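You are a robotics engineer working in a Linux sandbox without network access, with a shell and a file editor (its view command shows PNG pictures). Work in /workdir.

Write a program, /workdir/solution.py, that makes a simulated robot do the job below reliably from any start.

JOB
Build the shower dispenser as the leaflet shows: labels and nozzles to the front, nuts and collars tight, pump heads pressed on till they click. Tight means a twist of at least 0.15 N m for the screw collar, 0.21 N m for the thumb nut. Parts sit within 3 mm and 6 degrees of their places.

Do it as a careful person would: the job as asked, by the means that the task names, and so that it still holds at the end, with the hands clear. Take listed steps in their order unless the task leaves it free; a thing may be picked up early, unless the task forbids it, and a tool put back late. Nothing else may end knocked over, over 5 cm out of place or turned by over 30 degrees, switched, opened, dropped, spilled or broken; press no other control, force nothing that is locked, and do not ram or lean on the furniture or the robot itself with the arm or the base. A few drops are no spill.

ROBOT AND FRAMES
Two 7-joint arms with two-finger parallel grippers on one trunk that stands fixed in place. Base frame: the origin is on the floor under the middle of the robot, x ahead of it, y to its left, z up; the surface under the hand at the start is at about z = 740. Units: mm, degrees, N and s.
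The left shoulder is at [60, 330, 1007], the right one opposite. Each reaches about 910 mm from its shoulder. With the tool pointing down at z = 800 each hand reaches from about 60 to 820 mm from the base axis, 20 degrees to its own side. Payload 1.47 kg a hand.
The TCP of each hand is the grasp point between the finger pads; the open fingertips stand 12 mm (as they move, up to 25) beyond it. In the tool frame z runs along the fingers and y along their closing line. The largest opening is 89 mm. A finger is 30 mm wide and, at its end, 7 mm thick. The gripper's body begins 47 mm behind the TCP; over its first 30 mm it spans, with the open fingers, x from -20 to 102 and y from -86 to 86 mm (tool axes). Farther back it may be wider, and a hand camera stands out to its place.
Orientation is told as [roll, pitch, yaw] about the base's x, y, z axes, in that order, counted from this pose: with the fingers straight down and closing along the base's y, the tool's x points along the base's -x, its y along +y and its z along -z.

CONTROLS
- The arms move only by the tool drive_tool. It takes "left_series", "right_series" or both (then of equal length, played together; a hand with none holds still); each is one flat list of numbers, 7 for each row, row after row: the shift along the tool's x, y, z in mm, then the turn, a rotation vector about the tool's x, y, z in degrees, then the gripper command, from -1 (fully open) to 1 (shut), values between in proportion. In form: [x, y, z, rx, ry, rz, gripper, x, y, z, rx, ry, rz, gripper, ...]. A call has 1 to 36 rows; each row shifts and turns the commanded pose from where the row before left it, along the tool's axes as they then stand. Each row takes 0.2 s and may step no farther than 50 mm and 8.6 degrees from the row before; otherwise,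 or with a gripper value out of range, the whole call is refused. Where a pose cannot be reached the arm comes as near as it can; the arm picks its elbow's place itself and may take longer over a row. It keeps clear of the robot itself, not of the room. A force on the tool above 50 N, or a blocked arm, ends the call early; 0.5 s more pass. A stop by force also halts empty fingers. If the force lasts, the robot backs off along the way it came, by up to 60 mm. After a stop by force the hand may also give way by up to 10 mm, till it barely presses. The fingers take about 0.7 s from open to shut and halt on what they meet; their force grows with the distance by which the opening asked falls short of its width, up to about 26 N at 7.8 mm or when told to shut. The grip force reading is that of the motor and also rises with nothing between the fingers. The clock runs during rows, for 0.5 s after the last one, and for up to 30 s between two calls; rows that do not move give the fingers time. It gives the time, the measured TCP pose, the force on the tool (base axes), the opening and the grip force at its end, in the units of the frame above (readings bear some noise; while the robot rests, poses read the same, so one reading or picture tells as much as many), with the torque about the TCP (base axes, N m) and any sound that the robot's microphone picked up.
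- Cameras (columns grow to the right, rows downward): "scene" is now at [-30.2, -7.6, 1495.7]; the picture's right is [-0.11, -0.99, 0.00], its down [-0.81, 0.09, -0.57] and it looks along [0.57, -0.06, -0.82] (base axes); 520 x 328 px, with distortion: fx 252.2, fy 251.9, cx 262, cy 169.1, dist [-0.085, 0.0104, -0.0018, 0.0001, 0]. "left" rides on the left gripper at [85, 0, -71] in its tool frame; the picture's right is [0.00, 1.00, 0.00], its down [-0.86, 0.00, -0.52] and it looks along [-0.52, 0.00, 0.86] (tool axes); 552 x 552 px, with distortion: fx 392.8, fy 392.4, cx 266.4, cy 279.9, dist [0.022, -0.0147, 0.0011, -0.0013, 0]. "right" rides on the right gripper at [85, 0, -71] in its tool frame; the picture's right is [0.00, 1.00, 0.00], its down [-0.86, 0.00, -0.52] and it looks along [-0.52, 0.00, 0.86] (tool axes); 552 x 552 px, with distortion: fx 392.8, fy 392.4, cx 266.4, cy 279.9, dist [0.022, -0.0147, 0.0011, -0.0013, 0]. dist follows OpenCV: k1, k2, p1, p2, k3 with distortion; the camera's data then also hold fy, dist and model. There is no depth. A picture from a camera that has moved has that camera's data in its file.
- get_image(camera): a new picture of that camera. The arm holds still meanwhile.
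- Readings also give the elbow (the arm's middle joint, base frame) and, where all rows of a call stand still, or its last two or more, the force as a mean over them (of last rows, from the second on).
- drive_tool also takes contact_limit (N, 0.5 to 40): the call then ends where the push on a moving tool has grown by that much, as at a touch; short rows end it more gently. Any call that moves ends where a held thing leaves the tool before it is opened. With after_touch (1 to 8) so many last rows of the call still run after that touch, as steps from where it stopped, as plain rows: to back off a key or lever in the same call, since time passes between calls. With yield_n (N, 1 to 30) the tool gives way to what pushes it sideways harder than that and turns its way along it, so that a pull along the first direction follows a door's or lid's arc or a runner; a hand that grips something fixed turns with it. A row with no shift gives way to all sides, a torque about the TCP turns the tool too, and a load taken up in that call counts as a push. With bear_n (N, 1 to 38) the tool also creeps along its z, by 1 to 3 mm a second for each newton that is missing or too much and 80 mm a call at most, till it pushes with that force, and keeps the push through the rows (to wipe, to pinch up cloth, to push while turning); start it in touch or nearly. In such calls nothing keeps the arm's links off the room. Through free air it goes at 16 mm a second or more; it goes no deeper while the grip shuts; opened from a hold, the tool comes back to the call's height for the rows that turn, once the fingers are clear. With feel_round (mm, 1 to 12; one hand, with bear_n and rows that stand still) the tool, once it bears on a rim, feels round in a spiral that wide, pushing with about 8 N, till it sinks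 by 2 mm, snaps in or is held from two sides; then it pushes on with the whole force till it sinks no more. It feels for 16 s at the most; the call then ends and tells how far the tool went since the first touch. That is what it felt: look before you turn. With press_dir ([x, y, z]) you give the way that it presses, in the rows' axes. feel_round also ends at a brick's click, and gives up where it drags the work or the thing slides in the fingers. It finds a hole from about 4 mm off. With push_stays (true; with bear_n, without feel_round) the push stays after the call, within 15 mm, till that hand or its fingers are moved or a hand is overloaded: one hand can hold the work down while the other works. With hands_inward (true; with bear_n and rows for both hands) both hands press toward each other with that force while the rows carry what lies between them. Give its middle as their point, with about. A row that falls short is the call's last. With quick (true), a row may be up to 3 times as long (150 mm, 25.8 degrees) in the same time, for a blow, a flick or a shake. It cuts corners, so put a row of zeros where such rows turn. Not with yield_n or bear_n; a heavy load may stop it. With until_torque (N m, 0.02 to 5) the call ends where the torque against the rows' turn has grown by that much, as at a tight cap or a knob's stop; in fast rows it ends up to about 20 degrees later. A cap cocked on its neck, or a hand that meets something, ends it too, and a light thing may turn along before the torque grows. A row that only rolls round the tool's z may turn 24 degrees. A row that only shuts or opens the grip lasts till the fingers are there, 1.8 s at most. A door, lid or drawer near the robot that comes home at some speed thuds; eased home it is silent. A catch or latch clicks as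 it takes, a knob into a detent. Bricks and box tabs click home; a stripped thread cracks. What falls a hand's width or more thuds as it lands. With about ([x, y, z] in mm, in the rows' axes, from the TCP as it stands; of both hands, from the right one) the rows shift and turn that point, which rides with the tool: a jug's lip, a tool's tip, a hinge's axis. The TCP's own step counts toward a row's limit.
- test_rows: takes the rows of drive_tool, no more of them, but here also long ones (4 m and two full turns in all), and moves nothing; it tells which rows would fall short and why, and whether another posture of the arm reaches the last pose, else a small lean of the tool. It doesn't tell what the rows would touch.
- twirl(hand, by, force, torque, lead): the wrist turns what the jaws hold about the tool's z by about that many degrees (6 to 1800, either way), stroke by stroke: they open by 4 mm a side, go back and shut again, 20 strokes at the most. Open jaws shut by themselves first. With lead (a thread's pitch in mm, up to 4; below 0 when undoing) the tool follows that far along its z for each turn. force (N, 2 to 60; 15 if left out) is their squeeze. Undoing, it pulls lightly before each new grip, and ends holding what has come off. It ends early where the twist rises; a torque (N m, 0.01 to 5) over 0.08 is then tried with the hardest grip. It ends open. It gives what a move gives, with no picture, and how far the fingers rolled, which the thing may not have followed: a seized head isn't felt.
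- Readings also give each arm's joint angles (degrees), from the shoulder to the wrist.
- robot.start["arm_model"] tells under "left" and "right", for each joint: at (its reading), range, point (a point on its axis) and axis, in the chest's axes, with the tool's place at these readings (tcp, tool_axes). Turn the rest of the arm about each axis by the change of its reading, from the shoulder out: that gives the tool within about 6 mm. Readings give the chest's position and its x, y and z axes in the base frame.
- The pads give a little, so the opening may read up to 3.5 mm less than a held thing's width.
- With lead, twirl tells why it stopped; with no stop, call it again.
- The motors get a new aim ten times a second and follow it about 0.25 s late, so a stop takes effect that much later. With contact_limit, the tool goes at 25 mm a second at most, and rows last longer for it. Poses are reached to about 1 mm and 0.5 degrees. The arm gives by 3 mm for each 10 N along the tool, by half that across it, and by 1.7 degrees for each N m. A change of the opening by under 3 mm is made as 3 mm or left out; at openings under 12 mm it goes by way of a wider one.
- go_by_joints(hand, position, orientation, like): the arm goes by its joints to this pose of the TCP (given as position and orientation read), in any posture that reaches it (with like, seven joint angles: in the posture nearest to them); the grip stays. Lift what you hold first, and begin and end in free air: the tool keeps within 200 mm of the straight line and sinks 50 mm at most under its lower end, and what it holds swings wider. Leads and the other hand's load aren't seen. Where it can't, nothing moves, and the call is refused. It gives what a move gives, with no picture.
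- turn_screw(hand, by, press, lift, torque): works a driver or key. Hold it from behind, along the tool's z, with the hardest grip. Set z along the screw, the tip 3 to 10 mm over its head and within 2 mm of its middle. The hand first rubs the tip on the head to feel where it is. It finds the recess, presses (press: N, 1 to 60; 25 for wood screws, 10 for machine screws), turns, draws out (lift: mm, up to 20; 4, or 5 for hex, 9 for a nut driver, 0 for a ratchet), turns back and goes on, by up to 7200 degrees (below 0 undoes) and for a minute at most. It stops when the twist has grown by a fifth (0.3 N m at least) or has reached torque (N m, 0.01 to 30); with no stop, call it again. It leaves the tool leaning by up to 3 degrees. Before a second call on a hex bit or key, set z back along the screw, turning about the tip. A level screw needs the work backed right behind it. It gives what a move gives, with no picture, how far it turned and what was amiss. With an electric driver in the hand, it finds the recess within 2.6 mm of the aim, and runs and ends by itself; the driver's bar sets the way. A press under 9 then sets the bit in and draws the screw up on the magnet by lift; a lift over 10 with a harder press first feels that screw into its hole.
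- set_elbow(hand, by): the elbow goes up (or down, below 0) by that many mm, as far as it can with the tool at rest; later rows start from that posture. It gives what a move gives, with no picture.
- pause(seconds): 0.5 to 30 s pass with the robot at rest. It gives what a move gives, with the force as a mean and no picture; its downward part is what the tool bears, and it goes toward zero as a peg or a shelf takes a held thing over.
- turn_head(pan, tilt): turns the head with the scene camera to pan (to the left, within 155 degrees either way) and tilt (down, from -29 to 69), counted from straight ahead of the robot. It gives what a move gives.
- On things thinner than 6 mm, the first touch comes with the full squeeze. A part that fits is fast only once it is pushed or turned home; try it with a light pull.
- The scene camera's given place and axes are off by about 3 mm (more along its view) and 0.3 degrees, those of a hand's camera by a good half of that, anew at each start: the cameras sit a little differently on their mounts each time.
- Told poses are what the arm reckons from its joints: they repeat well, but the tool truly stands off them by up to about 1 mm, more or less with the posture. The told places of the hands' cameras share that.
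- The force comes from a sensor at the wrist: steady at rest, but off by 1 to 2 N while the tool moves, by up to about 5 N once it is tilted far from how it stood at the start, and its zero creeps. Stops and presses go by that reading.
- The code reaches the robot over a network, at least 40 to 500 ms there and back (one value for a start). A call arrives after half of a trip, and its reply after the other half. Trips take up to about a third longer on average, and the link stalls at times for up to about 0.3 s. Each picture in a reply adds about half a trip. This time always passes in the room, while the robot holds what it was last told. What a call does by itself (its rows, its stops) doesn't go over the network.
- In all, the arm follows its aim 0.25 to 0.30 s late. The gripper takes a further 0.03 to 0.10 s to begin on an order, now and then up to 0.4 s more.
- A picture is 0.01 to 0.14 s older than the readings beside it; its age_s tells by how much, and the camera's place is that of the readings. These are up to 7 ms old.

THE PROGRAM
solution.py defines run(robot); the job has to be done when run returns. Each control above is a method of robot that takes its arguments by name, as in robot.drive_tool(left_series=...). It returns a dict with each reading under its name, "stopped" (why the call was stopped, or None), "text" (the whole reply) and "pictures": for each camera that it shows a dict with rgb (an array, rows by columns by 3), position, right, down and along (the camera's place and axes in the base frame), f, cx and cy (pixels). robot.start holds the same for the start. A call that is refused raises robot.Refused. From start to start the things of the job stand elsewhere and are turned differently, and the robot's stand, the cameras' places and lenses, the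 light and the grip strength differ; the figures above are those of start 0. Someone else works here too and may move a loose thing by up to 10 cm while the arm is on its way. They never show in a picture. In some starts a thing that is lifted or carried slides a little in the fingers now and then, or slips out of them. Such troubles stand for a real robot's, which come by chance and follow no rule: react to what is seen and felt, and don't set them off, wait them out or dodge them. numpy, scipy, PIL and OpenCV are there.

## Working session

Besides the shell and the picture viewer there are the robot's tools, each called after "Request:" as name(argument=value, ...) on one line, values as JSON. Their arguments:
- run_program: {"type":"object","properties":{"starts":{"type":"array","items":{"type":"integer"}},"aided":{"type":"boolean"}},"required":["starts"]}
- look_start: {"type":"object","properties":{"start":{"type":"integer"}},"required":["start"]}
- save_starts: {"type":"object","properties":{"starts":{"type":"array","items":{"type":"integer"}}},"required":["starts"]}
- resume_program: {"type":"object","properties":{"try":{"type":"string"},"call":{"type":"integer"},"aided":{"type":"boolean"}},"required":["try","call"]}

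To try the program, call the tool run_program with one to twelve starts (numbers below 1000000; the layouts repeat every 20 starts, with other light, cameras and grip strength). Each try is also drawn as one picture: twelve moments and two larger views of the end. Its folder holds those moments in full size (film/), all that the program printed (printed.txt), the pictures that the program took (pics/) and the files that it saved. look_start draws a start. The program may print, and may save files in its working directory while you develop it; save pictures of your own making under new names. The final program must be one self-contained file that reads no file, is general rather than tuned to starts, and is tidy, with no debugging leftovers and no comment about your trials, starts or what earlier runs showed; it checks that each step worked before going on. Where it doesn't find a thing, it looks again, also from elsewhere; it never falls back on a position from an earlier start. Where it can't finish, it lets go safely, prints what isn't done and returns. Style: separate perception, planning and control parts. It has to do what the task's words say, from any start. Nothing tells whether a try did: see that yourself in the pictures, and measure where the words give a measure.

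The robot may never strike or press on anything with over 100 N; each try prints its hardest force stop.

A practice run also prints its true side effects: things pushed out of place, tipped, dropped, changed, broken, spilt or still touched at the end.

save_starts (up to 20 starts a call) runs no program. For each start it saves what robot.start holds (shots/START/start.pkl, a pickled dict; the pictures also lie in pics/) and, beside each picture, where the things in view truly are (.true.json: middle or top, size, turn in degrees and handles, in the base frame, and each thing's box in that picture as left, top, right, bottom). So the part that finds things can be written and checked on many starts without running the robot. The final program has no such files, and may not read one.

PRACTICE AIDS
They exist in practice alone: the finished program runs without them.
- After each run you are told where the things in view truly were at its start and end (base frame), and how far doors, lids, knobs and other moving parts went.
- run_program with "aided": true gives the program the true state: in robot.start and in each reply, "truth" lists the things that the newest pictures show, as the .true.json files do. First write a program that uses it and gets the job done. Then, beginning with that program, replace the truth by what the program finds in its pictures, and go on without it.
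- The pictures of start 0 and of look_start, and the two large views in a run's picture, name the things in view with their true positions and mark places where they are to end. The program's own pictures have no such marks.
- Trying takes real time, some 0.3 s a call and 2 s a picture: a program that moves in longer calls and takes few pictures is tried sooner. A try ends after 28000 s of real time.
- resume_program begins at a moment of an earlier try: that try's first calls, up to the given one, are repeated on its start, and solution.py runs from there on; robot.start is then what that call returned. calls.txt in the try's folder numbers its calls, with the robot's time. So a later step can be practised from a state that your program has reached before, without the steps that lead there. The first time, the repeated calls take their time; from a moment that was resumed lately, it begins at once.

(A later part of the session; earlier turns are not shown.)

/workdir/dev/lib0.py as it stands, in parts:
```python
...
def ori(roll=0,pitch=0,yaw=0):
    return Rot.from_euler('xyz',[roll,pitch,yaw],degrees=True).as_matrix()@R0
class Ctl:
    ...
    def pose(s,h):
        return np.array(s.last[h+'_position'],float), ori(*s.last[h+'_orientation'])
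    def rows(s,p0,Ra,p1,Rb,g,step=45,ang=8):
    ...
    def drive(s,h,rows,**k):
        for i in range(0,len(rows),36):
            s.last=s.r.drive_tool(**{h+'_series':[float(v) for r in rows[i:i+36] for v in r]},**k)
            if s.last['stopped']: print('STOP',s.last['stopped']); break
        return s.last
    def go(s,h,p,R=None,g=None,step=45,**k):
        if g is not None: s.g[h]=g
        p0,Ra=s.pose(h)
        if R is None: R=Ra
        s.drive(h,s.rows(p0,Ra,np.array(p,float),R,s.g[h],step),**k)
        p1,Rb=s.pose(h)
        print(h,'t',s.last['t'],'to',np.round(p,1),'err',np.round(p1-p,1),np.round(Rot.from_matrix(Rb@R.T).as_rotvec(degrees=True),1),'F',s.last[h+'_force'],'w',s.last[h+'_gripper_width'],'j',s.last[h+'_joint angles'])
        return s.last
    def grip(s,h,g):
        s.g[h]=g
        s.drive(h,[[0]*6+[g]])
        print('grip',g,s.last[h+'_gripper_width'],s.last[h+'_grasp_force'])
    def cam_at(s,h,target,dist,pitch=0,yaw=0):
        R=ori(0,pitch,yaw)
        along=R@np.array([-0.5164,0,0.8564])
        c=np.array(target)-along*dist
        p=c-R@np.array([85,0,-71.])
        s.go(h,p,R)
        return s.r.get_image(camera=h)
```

View /workdir/v/a.png

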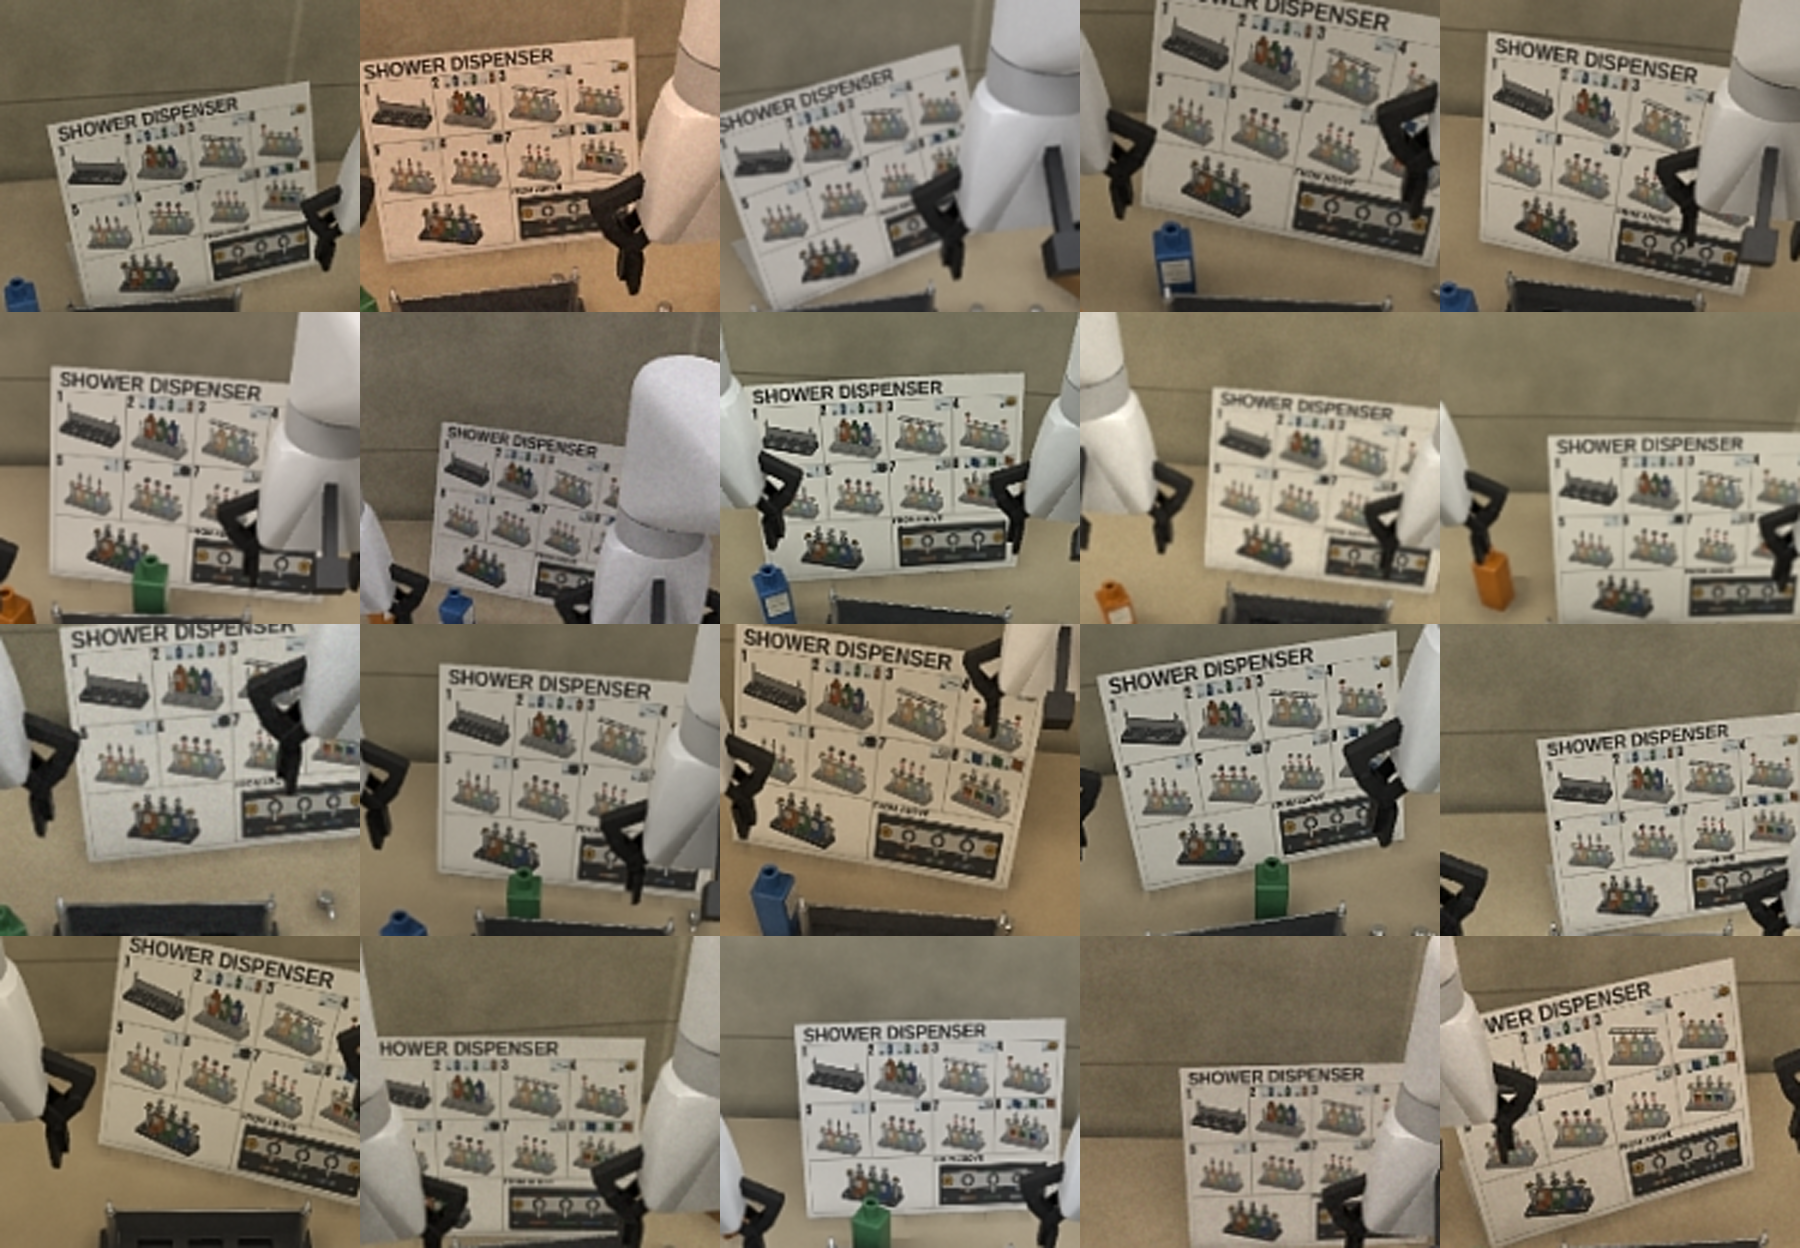

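```bash
cd /workdir; cat > dev/mont.py <<'EOF'
import cv2,glob,numpy as np,sys,os
def mont(files,out,cols=3,scale=1.0,flip=True):
    ims=[]
    for f in files:
        im=cv2.imread(f)
        if flip and 'scene' not in f: im=im[::-1,::-1].copy()
        im=cv2.resize(im,(int(552*scale),int(552*scale*im.shape[0]/im.shape[1])),interpolation=cv2.INTER_CUBIC)
        pad=np.zeros((int(552*scale),int(552*scale),3),np.uint8); pad[:im.shape[0]]=im
        cv2.putText(pad,os.path.basename(f)[:-4],(5,20),0,0.6,(0,255,255),1); ims.append(pad)
    while len(ims)%cols: ims.append(np.zeros_like(ims[0]))
    cv2.imwrite(out,np.vstack([np.hstack(ims[i:i+cols]) for i in range(0,len(ims),cols)]))
if __name__=='__main__':
    d=sys.argv[1]; fs=sorted(glob.glob(d+'/pics/*.png'))
    a,b=int(sys.argv[2]),int(sys.argv[3])
    fs=[f for f in fs if a<=int(os.path.basename(f).split('_')[0])<=b]
    print([os.path.basename(f) for f in fs])
    mont(fs,sys.argv[4],int(sys.argv[5]) if len(sys.argv)>5 else 3,float(sys.argv[6]) if len(sys.argv)>6 else 1.0)
EOF
ls runs/004_start0/pics | grep png | tr '\n' ' '; python3 dev/mont.py runs/004_start0 1 28 v/a.png 3 1.1;python3 dev/mont.py runs/004_start0 29 99 v/b.png 3 1.1
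```

```text
000_left.png 000_right.png 000_scene.png 002_left.png 004_left.png 007_left.png 010_left.png 014_left.png 019_right.png 022_right.png 025_right.png 028_right.png 030_right.png 034_right.png 036_right.png 039_right.png 042_right.png 046_right.png 049_right.png 051_right.png ['002_left.png', '004_left.png', '007_left.png', '010_left.png', '014_left.png', '019_right.png', '022_right.png', '025_right.png', '028_right.png']
['030_right.png', '034_right.png', '036_right.png', '039_right.png', '042_right.png', '046_right.png', '049_right.png', '051_right.png']
```

View /workdir/v/a.png

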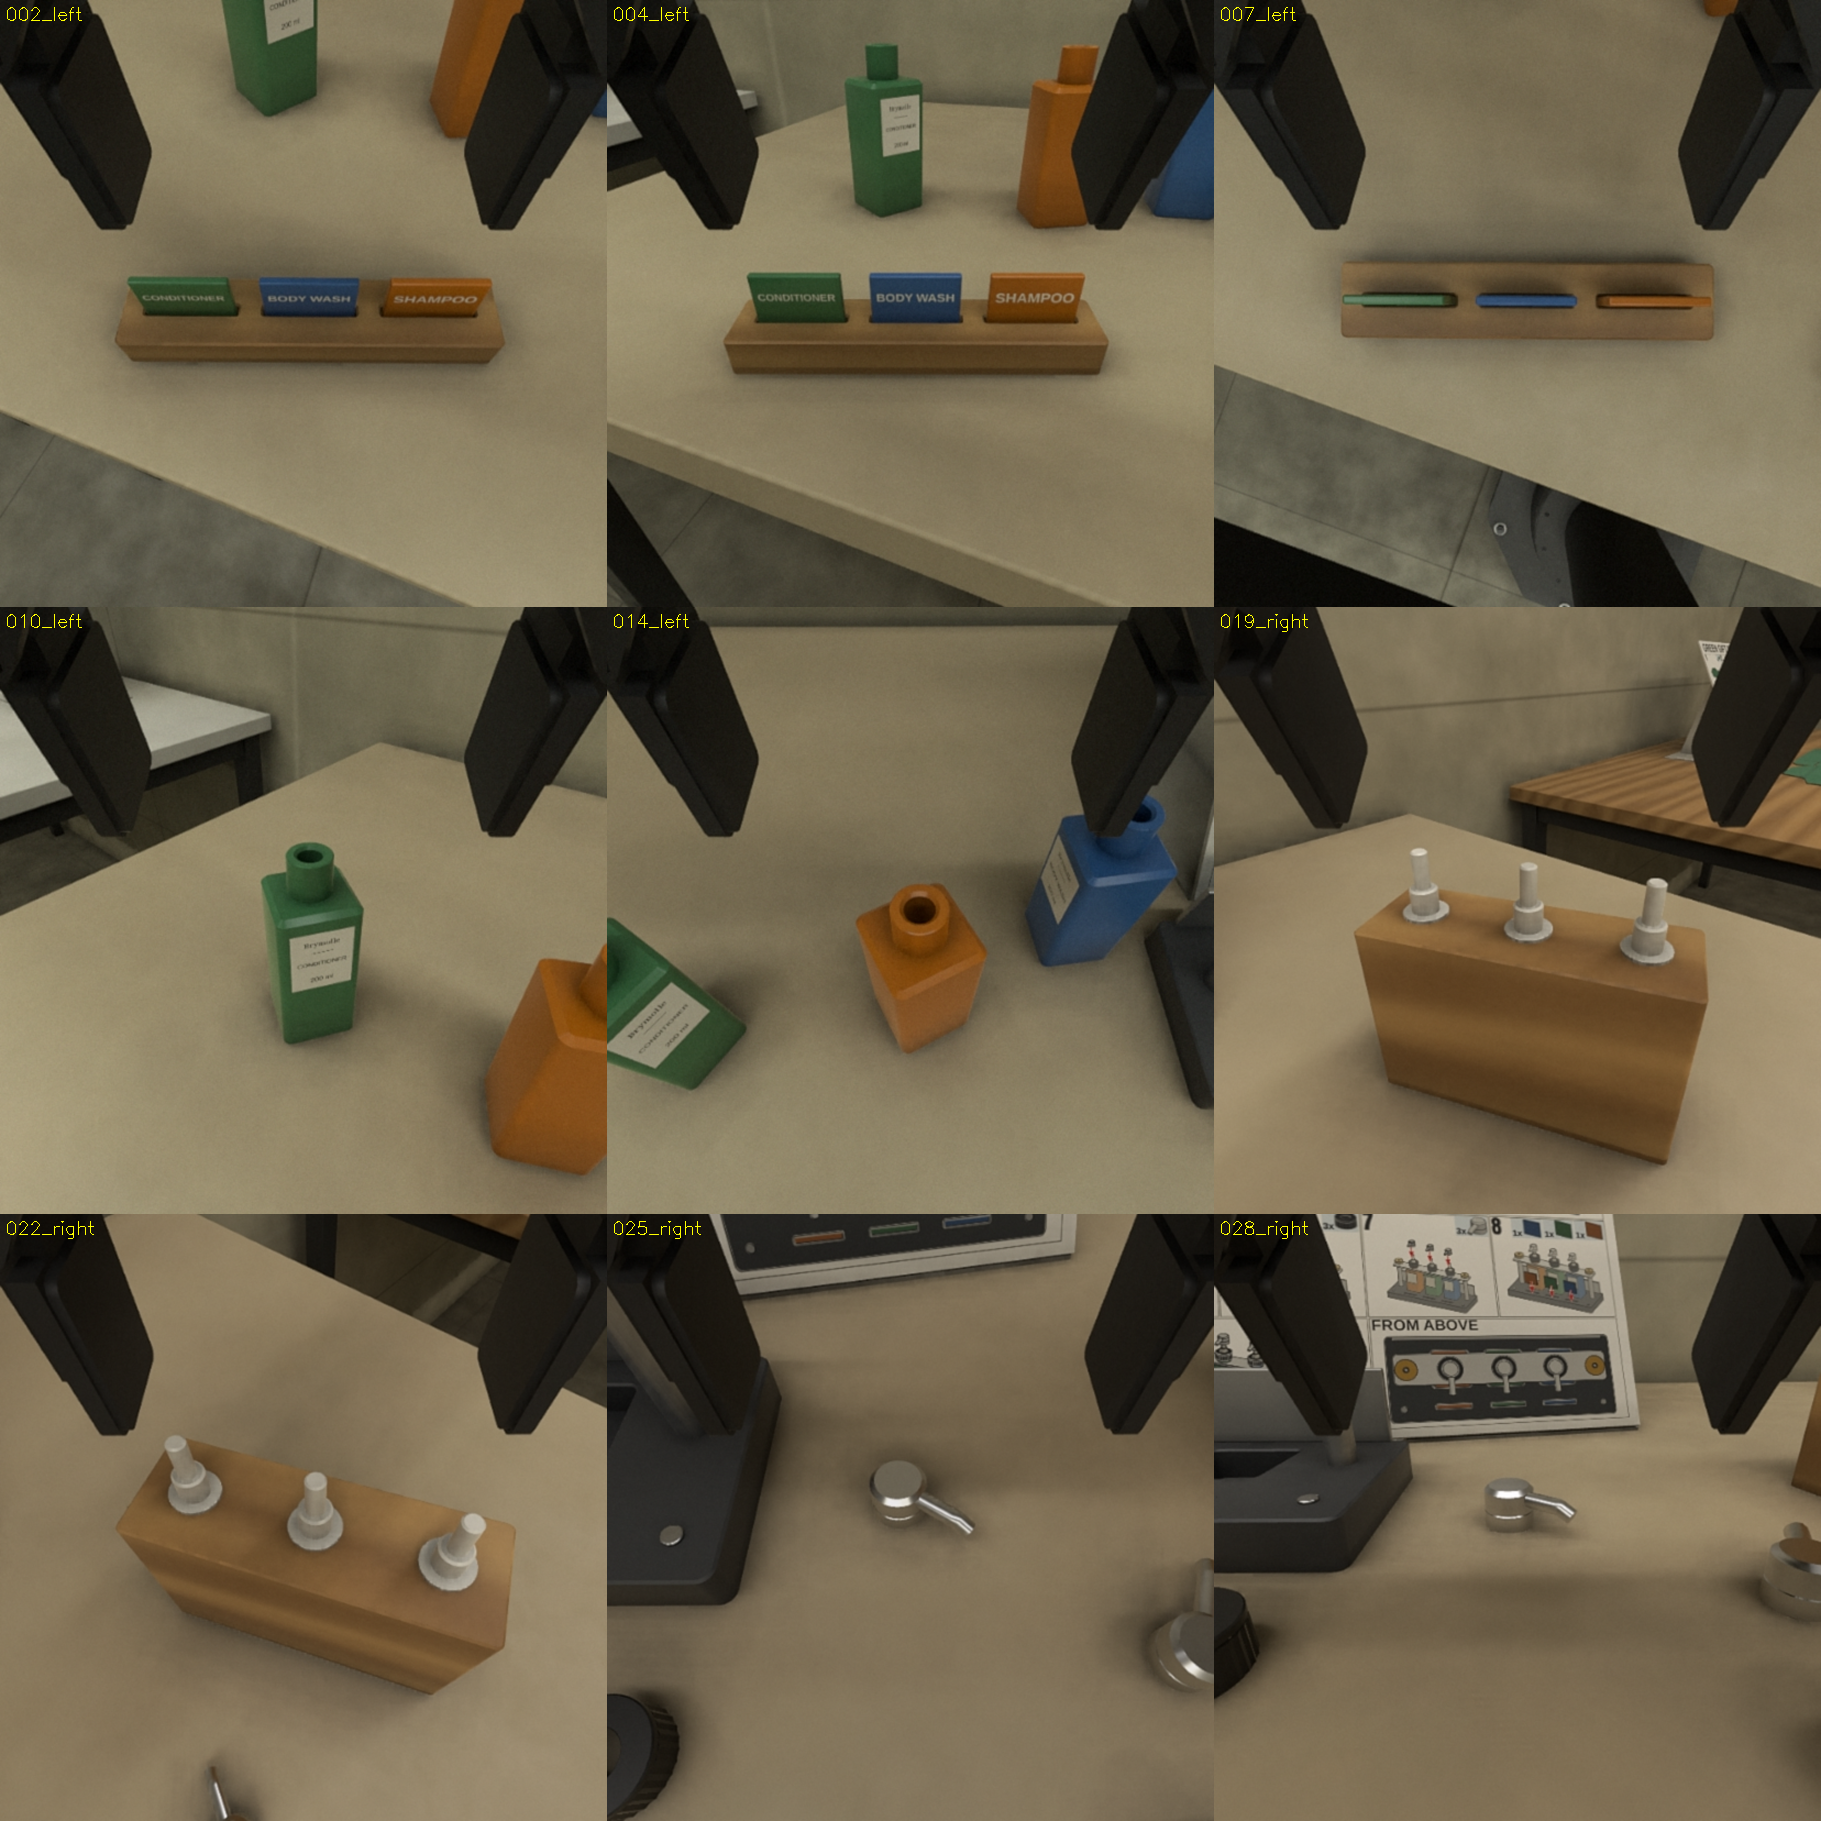

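View /workdir/v/b.png

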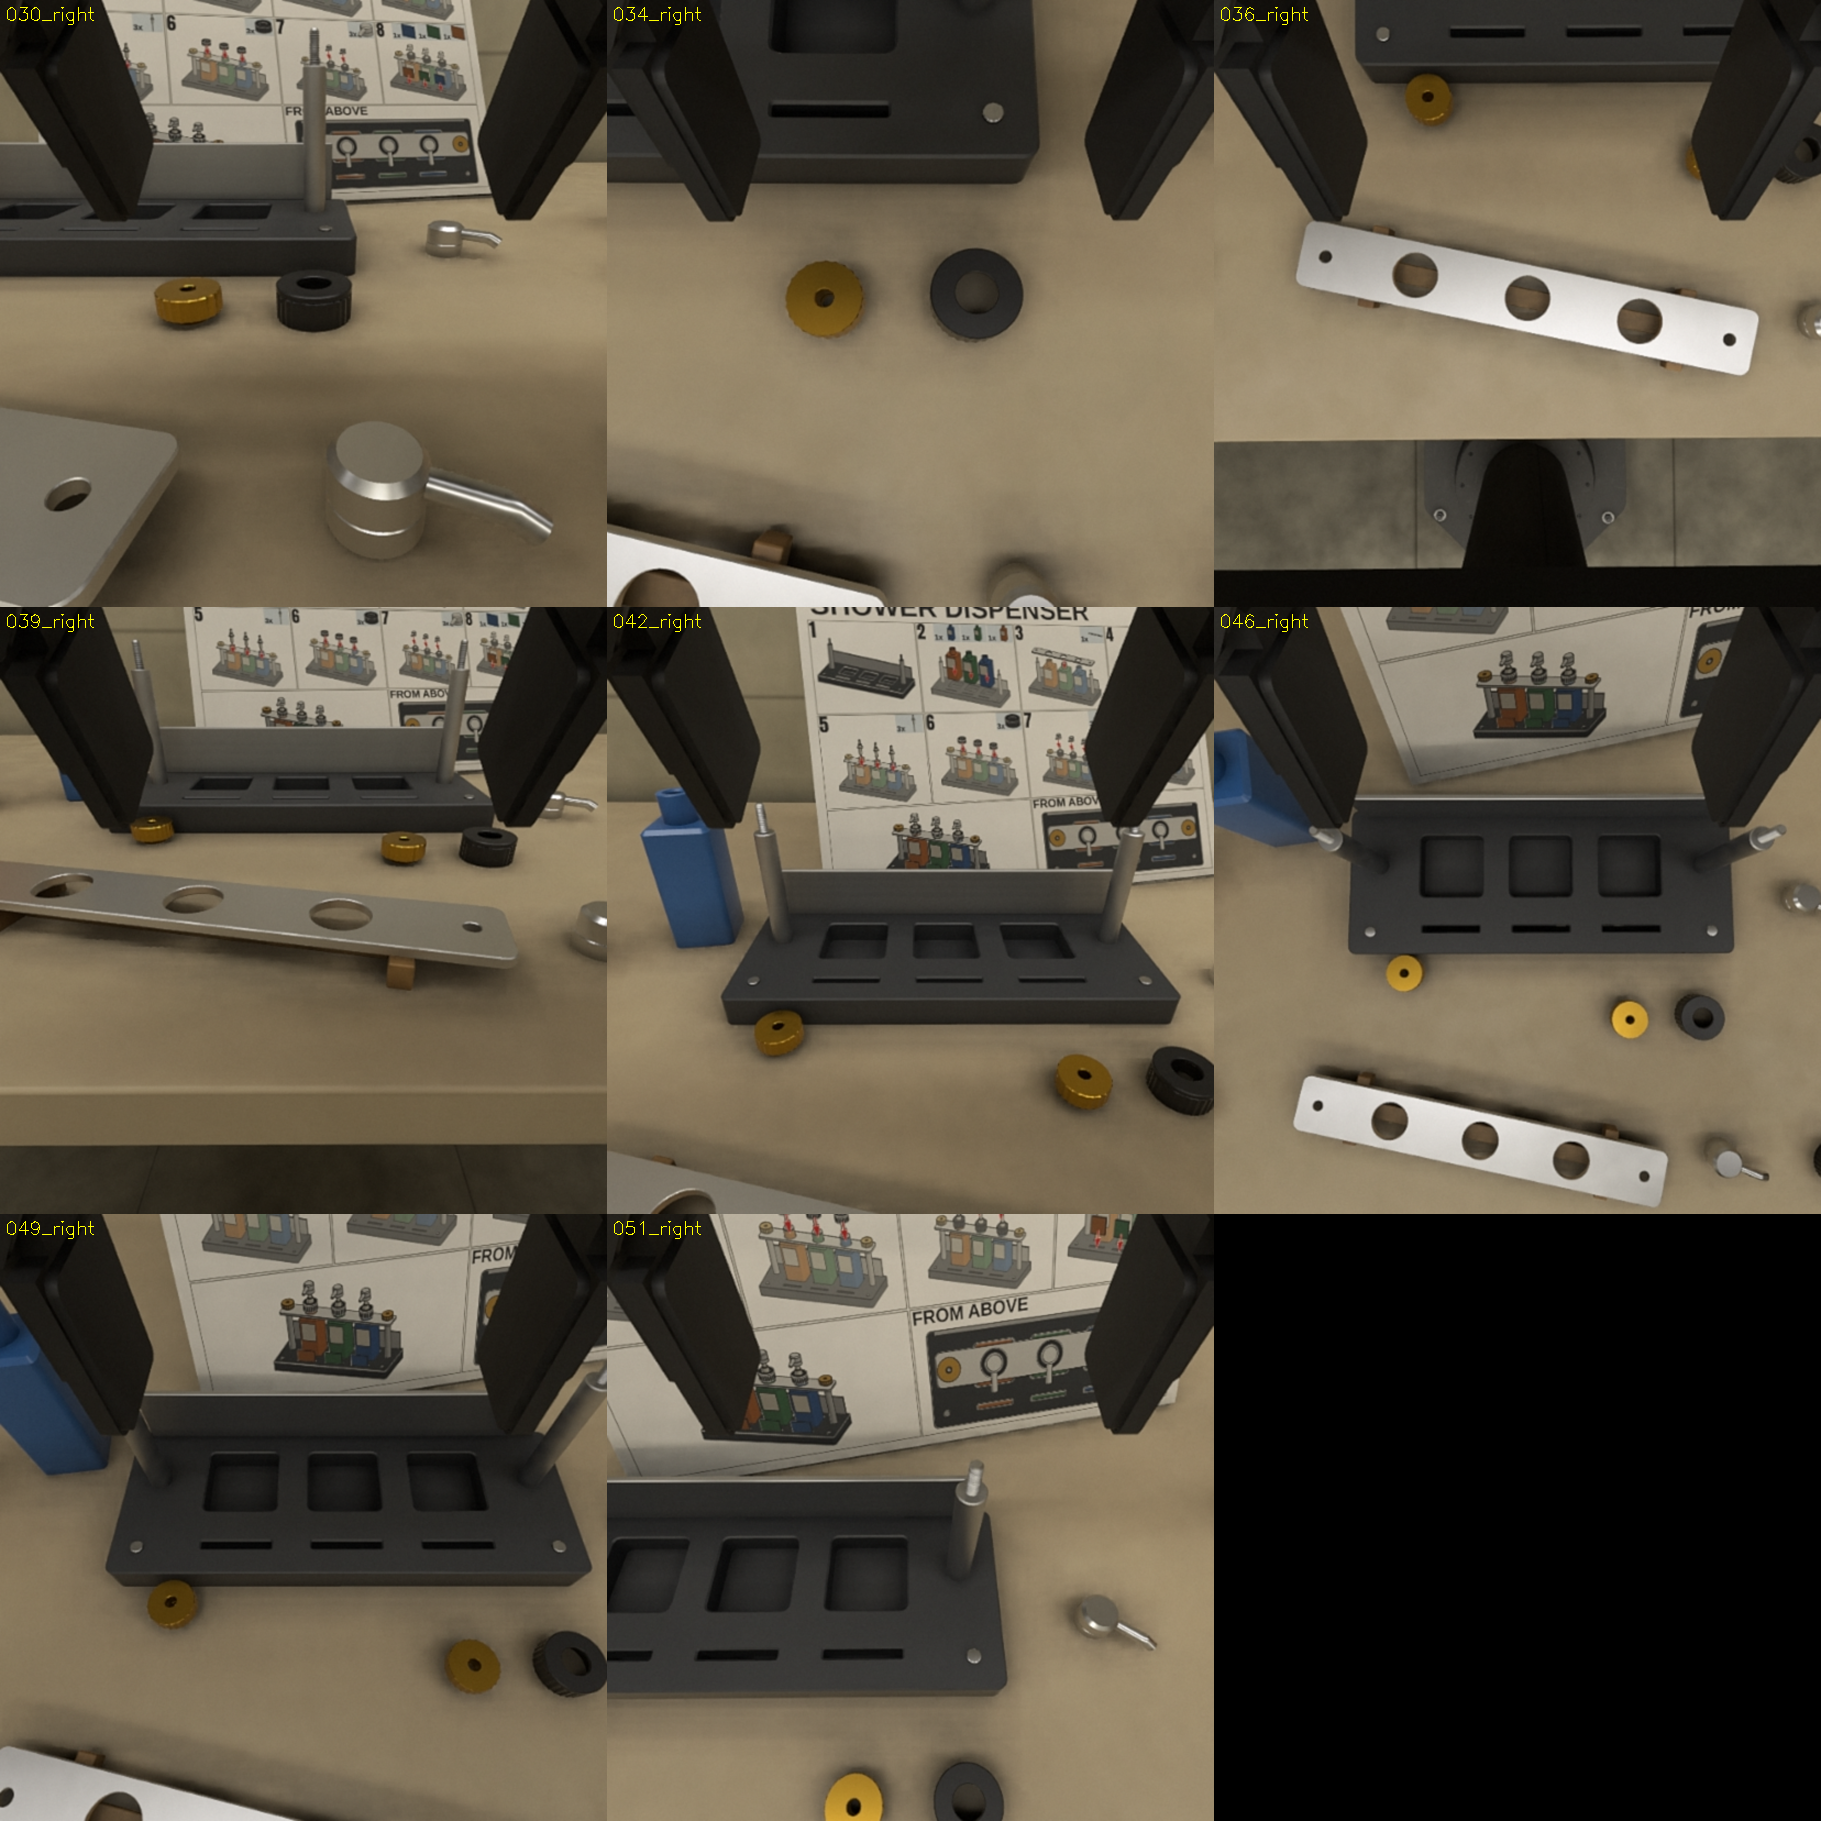

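```bash
cd /workdir; cat > dev/geo.py <<'EOF'
import numpy as np, cv2, json
class Cam:
    def __init__(s,d,rgb):
        s.p=np.array(d['position'],float); s.R=np.array([d['right'],d['down'],d['along']],float)
        u,_,vt=np.linalg.svd(s.R); s.R=u@vt
        s.K=np.array([[d['f'],0,d['cx']],[0,d['fy'],d['cy']],[0,0,1.]]); s.dist=np.array(d['dist'],float); s.rgb=rgb
    def proj(s,P):
        P=np.asarray(P,float); q=(P-s.p)@s.R.T
        x=q[...,0]/q[...,2]; y=q[...,1]/q[...,2]; r2=x*x+y*y; k1,k2,p1,p2,k3=s.dist
        f=1+k1*r2+k2*r2*r2+k3*r2**3
        xd=x*f+2*p1*x*y+p2*(r2+2*x*x); yd=y*f+p1*(r2+2*y*y)+2*p2*x*y
        return np.stack([xd*s.K[0,0]+s.K[0,2],yd*s.K[1,1]+s.K[1,2]],-1)
    def ray(s,uv):
        n=cv2.undistortPoints(np.array(uv,float).reshape(-1,1,2),s.K,s.dist).reshape(-1,2)
        return np.c_[n,np.ones(len(n))]@s.R
    def plane(s,o,a,b,na,nb,res):
        # image columns along a, rows along b
        A,B=np.meshgrid((np.arange(na)-na//2)*res,(np.arange(nb)-nb//2)*res)
        P=np.array(o,float)+A[...,None]*np.array(a,float)+B[...,None]*np.array(b,float)
        uv=s.proj(P).astype(np.float32)
        return cv2.remap(s.rgb,uv[...,0],uv[...,1],cv2.INTER_CUBIC)
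def load(f):
    return Cam(json.load(open(f[:-4]+'.json')),cv2.imread(f))
def grid(im,res,step=10,gain=1.0):
    im=np.clip(255*(im/255.)**(1/gain),0,255).astype(np.uint8).copy()
    h,w=im.shape[:2]
    for k in range(-50,51):
        c=int(round(w//2+k*step/res)); r=int(round(h//2+k*step/res))
        if 0<=c<w:
            im[::6,c]=(0,255,255) if k else (0,0,255); cv2.putText(im,str(k*step),(c+1,10),0,0.35,(255,255,0))
        if 0<=r<h:
            im[r,::6]=(0,255,255) if k else (0,0,255); cv2.putText(im,str(-k*step),(0,r-1),0,0.35,(255,255,0))
    return im
EOF
cat > dev/t.py <<'EOF'
import sys; sys.path.insert(0,'dev')
from geo import *
D='runs/004_start0/pics/'
ims=[]
for n in ['046_right','049_right','042_right']:
    c=load(D+n+'.png')
    ims.append(grid(c.plane([545,-30,762],[0,-1,0],[-1,0,0],1600,640,0.2),0.2,10,1.8))
cv2.imwrite('v/a.png',np.vstack(ims))
EOF
python3 dev/t.py
```

```text
(no output)
```

View /workdir/v/a.png

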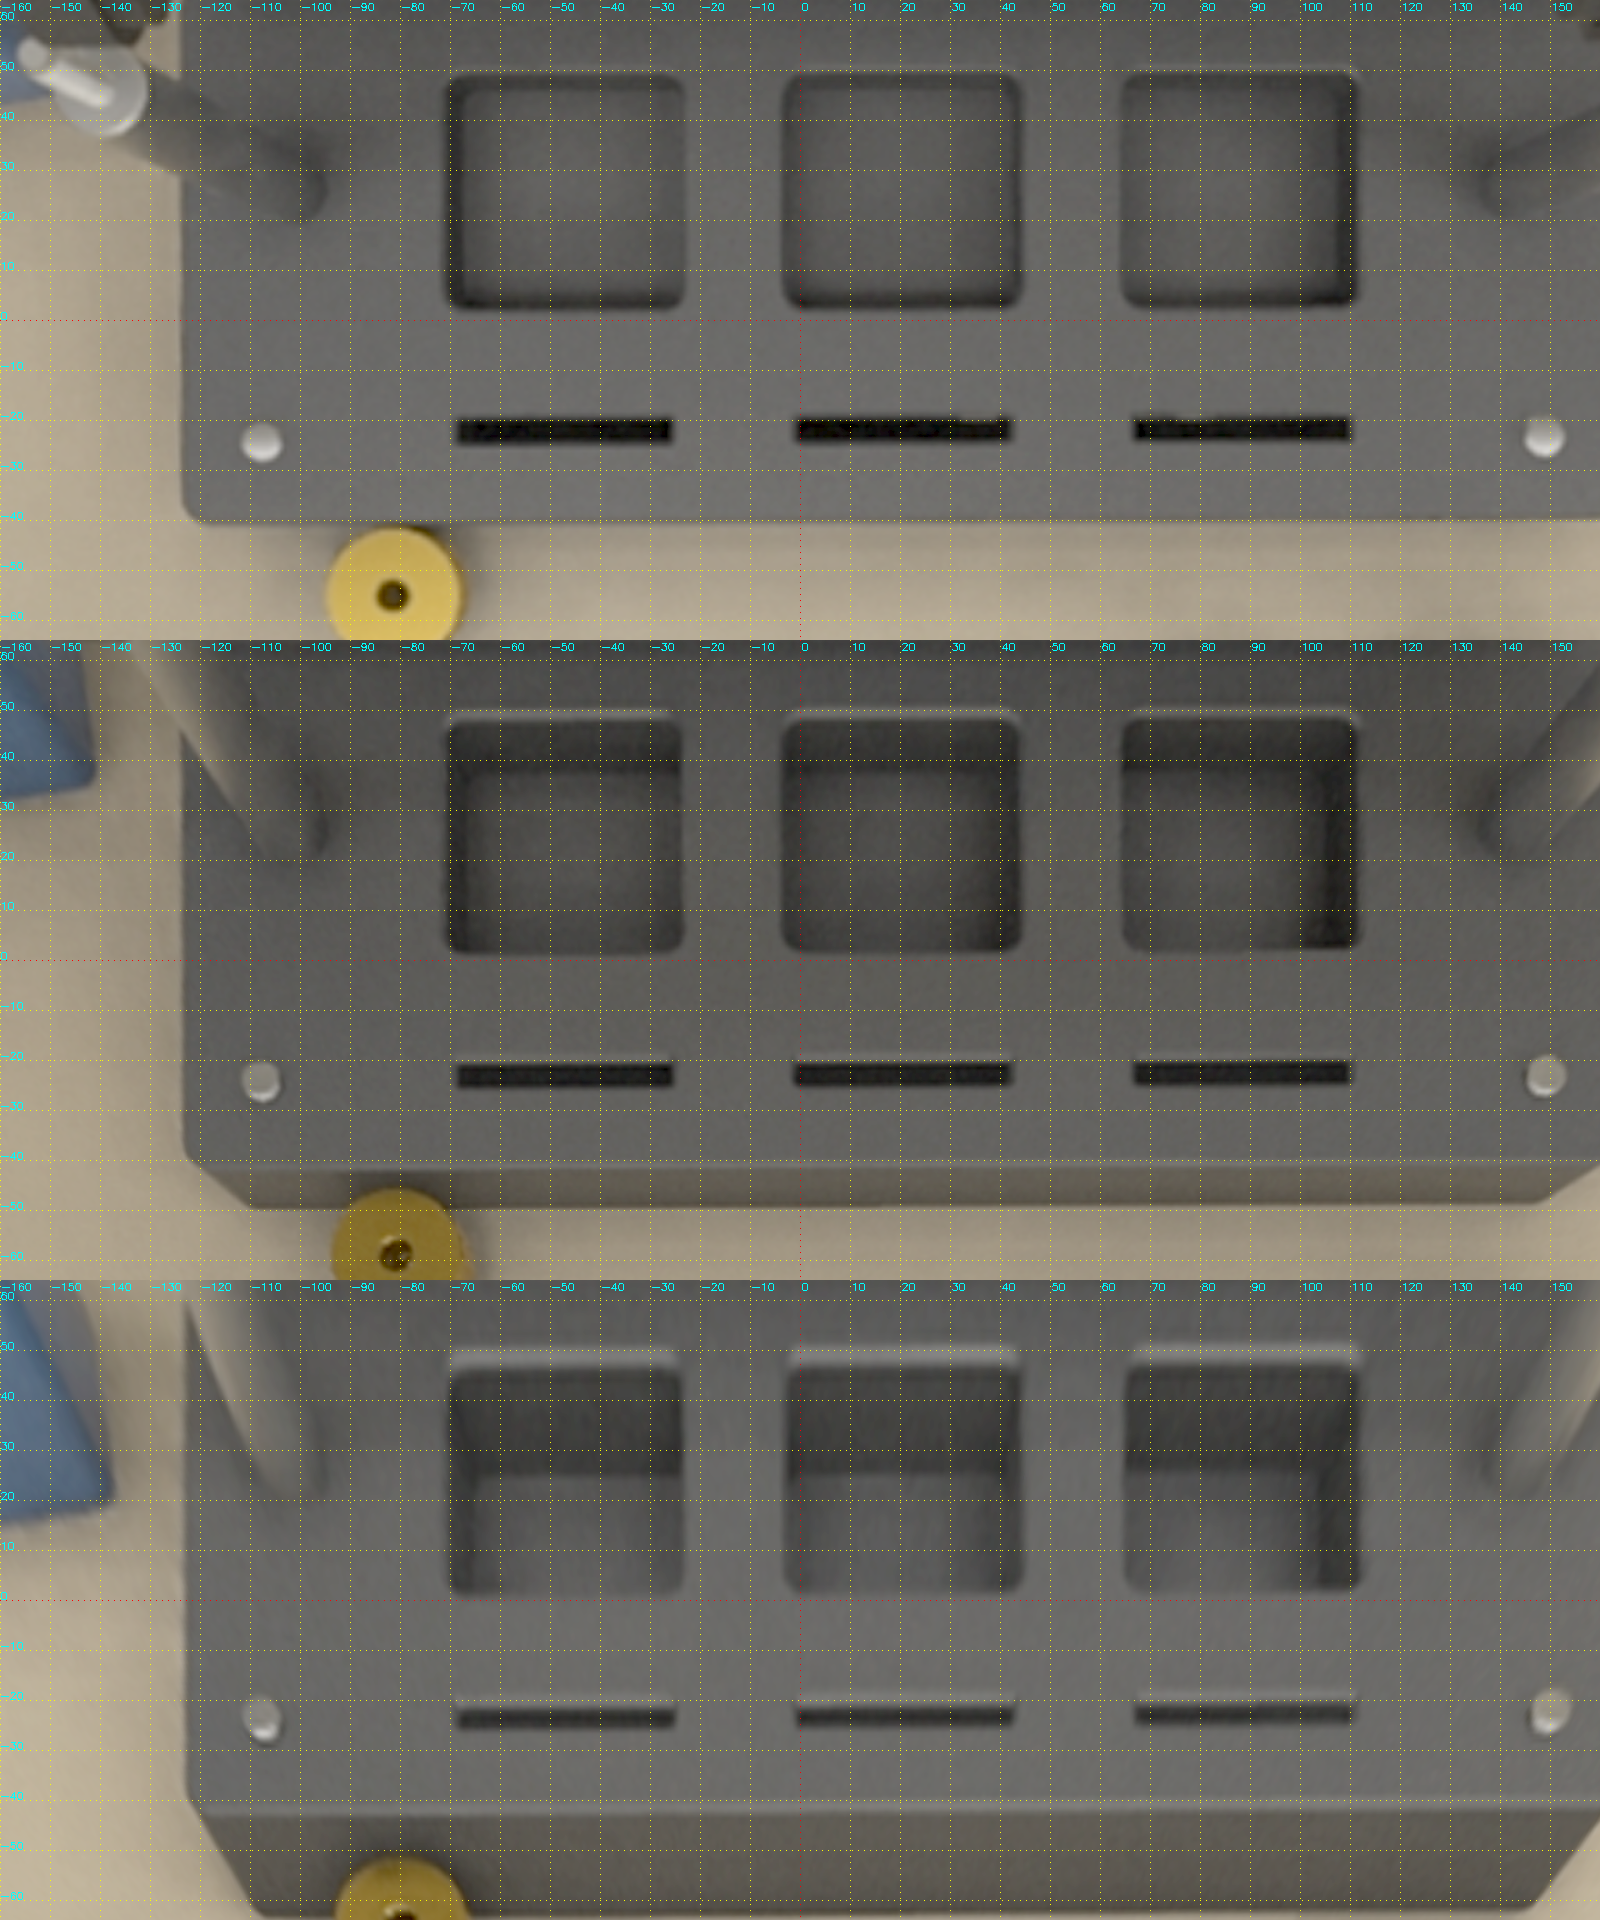

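```bash
cd /workdir; cat > dev/e3.py <<'EOF'
def run(robot):
    c=Ctl(robot)
    P=np.array([540,130,960.])
    c.go('left',P,ori(0,0,35))
    T=P+[0,0,60]
    c.go('right',[330,-120,1040],ori(0,-30,20))
    c.cam_at('right',T,340,pitch=-58.9,yaw=35)
    c.grip('left',0); robot.get_image(camera='right'); robot.get_image(camera='left')
    c.grip('left',0.4); robot.get_image(camera='right'); robot.get_image(camera='left')
    c.grip('left',1); robot.get_image(camera='right'); robot.get_image(camera='left')
    c.go('left',P,ori(0,0,125)); robot.get_image(camera='right')
    for g in (0.8,0.6,0.4,0.2,0,-0.2,-0.4,-0.6,-0.8,-1): c.grip('left',g)
    robot.get_image(camera='right')
    c.go('left',P,ori(0,0,215)); robot.get_image(camera='right')
    c.grip('left',0.2); robot.get_image(camera='right')
    # behaviour of small steps
    for i in range(3):
        c.drive('left',[[0]*6+[0.2]]); print(c.pose('left')[0], c.last['left_orientation'])
    for d in ([0.3,0,0],[0.3,0,0],[0,0.3,0],[0,0.3,0],[0,0,0.3],[1,0,0],[-1,0,0],[0,0,10],[0,0,10],[0,0,-10],[0,0,-10]):
        c.drive('left',[d+[0]*3+[0.2]]); print(d,c.pose('left')[0], c.last['left_orientation'])
    for d in ([0,0,10],[0,0,10],[0,0,-10],[0,0,-10],[20,0,0],[-20,0,0]):
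        c.drive('left',[d+[0]*3+[0.2],[0]*6+[0.2],[0]*6+[0.2]]); print(d,c.pose('left')[0], c.last['left_orientation'])
    r=robot.test_rows(left_series=[0,0,0,0,0,170,0, 500,0,0,0,0,0,0]); print(r)
    r=robot.test_rows(left_series=[0,0,0,0,0,20,0]); print(r)
EOF
cat dev/lib0.py dev/e3.py > solution.py
```

```text
(no output)
```

Request:
run_program(starts=[0])

```text
start 0: the program ran to its end; ended at 60 s after 52 calls; force stops 0; side effects: none; picture: runs/005_start0/film.png
truly, at the start (base frame, mm): shampoo refill bottle middle [564.0, 248.0, 801.0], turned 118.0 degrees; pump insert middle [480.0, -484.0, 815.0], turned -68.0 degrees; shampoo tag middle [385.0, 242.0, 765.0], turned -70.0 degrees; conditioner refill bottle middle [544.0, 386.0, 801.0], turned -34.0 degrees; pump insert middle [531.0, -463.0, 815.0], turned -68.0 degrees; conditioner tag middle [348.0, 345.0, 765.0], turned -70.0 degrees; body wash refill bottle middle [616.0, 148.0, 801.0], turned -172.0 degrees; pump insert middle [582.0, -443.0, 815.0], turned -68.0 degrees; body wash tag middle [367.0, 293.0, 765.0], turned -70.0 degrees; locking bar middle [369.0, -5.0, 754.0], turned -102.0 degrees; screw collar middle [456.0, -172.0, 748.0], turned -98.0 degrees; pump head middle [541.0, -263.0, 749.0], turned -34.0 degrees; screw collar middle [346.0, -274.0, 748.0], turned -59.0 degrees; pump head middle [496.0, -355.0, 749.0], turned 66.0 degrees; screw collar middle [420.0, -341.0, 748.0], turned 122.0 degrees; pump head middle [349.0, -195.0, 749.0], turned -23.0 degrees
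truly, at the end (base frame, mm): shampoo refill bottle middle [564.0, 248.0, 801.0], turned 118.0 degrees; pump insert middle [480.0, -484.0, 815.0], turned -68.0 degrees; shampoo tag middle [385.0, 242.0, 765.0], turned -70.0 degrees; conditioner refill bottle middle [544.0, 386.0, 801.0], turned -34.0 degrees; conditioner tag middle [348.0, 345.0, 765.0], turned -70.0 degrees; body wash refill bottle middle [616.0, 148.0, 801.0], turned -172.0 degrees; body wash tag middle [367.0, 293.0, 765.0], turned -70.0 degrees; locking bar middle [369.0, -5.0, 754.0], turned -102.0 degrees; screw collar middle [346.0, -274.0, 748.0], turned -59.0 degrees; pump head middle [349.0, -195.0, 749.0], turned -23.0 degrees; thumb nut middle [490.0, 54.0, 747.0], turned -18.0 degrees; bar rest middle [369.0, -5.0, 746.0], turned -102.0 degrees; tag block middle [367.0, 293.0, 750.0], turned -70.0 degrees; leaflet middle [778.0, -132.0, 873.0], turned -78.0 degrees
left t 1.8 to [540. 130. 960.] err [0.4 0.2 0. ] [ 0.2 -0.1  0.2] F [0.2, 0.4, 0.9] w 88.8 j [36.3, 10.3, -14.7, 105.9, 2.6, 64.2, -124.1]
right t 3.6 to [ 330 -120 1040] err [-0.3 -0.1 -0.6] [-0.   0.1 -0.1] F [0.4, 0.2, 0.4] w 88.8 j [87.5, -59.2, -29.7, 151.4, -51.1, 68.1, -120.0]
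right t 5.5 to [ 347.2   -5.  1056.2] err [-0.  -0.  -0.2] [-0.3  0.  -0. ] F [0.1, 0.0, 0.2] w 88.8 j [87.7, -45.1, -33.4, 154.5, -92.1, 34.9, -95.3]
grip 0 44.9 0.0
grip 0.4 26.7 0.0
grip 1 0.0 20.9
left t 15.7 to [540. 130. 960.] err [ 0.   0.3 -0.5] [0.  0.3 0. ] F [0.0, -0.1, 0.3] w 0.0 j [40.5, 10.7, -19.3, 105.7, 3.9, 64.5, -35.2]
grip 0.8 9.9 0.1
grip 0.6 18.2 0.0
grip 0.4 26.7 0.2
grip 0.2 36.0 0.1
grip 0 43.9 0.0
grip -0.2 52.8 0.1
grip -0.4 62.0 0.0
grip -0.6 71.0 0.0
grip -0.8 79.9 0.1
grip -1 88.8 0.2
left t 32.6 to [540. 130. 960.] err [ 0.  -0.3  0.1] [-0.1 -0.1  0.2] F [0.0, 0.0, 0.0] w 88.8 j [49.1, 11.1, -28.6, 106.0, 6.0, 64.2, 53.5]
grip 0.2 35.6 0.0
[540.  129.8 960.1] [0.1, 0.0, -145.0]
[540.  129.8 960.1] [0.1, 0.0, -145.0]
[540.  129.8 960.1] [0.1, 0.0, -145.0]
[0.3, 0, 0] [540.  129.8 960.1] [0.1, 0.0, -145.0]
[0.3, 0, 0] [540.  129.8 960.1] [0.1, 0.0, -145.0]
[0, 0.3, 0] [541.  129.6 960. ] [0.1, -0.1, -145.0]
[0, 0.3, 0] [541.  129.7 960.1] [0.1, 0.0, -145.0]
[0, 0, 0.3] [541.1 129.7 960.1] [0.1, 0.0, -145.0]
[1, 0, 0] [541.7 130.4 960.3] [0.2, 0.0, -144.9]
[-1, 0, 0] [540.9 129.8 960. ] [0.1, 0.0, -145.0]
[0, 0, 10] [540.6 129.5 950.2] [0.2, 0.0, -144.9]
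[0, 0, 10] [541.2 129.6 939.7] [0.1, 0.0, -144.9]
[0, 0, -10] [540.8 129.8 949.3] [0.2, 0.0, -145.0]
[0, 0, -10] [540.7 129.8 959.1] [0.1, 0.0, -145.0]
[0, 0, 10] [541.  129.6 950.2] [0.1, 0.0, -144.9]
[0, 0, 10] [540.9 129.8 939.5] [0.1, 0.0, -144.9]
[0, 0, -10] [540.9 130.  949.9] [0.2, 0.0, -145.0]
[0, 0, -10] [540.3 130.2 959.5] [0.1, 0.0, -145.0]
[20, 0, 0] [557.  141.3 959.5] [0.1, 0.0, -145.0]
[-20, 0, 0] [540.9 130.1 959.2] [0.1, 0.0, -145.0]
{'stopped': None, 'text': 'left hand would fall short: row 2 (row 2: the arm would meet the other arm; short by 260.0 mm and 0.0 degrees; no clear posture reaches the last pose from here)', 'left hand would fall short': 'row 2 (row 2: the arm would meet the other arm; short by 260.0 mm and 0.0 degrees; no clear posture reaches the last pose from here)', 'pictures': {}}
{'stopped': None, 'text': 'every row is in reach', 'every row is in reach': '', 'pictures': {}}
```

```bash
cd /workdir; ls runs/005_start0/pics | grep png | tr '\n' ' '; cat > dev/t.py <<'EOF'
import sys,glob; sys.path.insert(0,'dev')
from geo import *
D='runs/005_start0/pics/'
ims=[]
fs=sorted(glob.glob(D+'*right.png'))[1:]
for f in fs:
    c=load(f)
    a=np.radians(35)
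    ims.append(grid(c.plane([540,130,1060],[np.sin(a),-np.cos(a),0],[0,0,-1],480,600,0.5),0.5,20,1.5))
print(fs)
while len(ims)%4: ims.append(ims[0]*0)
cv2.imwrite('v/a.png',np.vstack([np.hstack(ims[i:i+4]) for i in range(0,len(ims),4)]))
EOF
python3 dev/t.py
```

```text
000_left.png 000_right.png 000_scene.png 005_right.png 007_right.png 008_left.png 010_right.png 011_left.png 014_right.png 015_left.png 017_right.png 031_right.png 034_right.png 036_right.png ['runs/005_start0/pics/005_right.png', 'runs/005_start0/pics/007_right.png', 'runs/005_start0/pics/010_right.png', 'runs/005_start0/pics/014_right.png', 'runs/005_start0/pics/017_right.png', 'runs/005_start0/pics/031_right.png', 'runs/005_start0/pics/034_right.png', 'runs/005_start0/pics/036_right.png']
```

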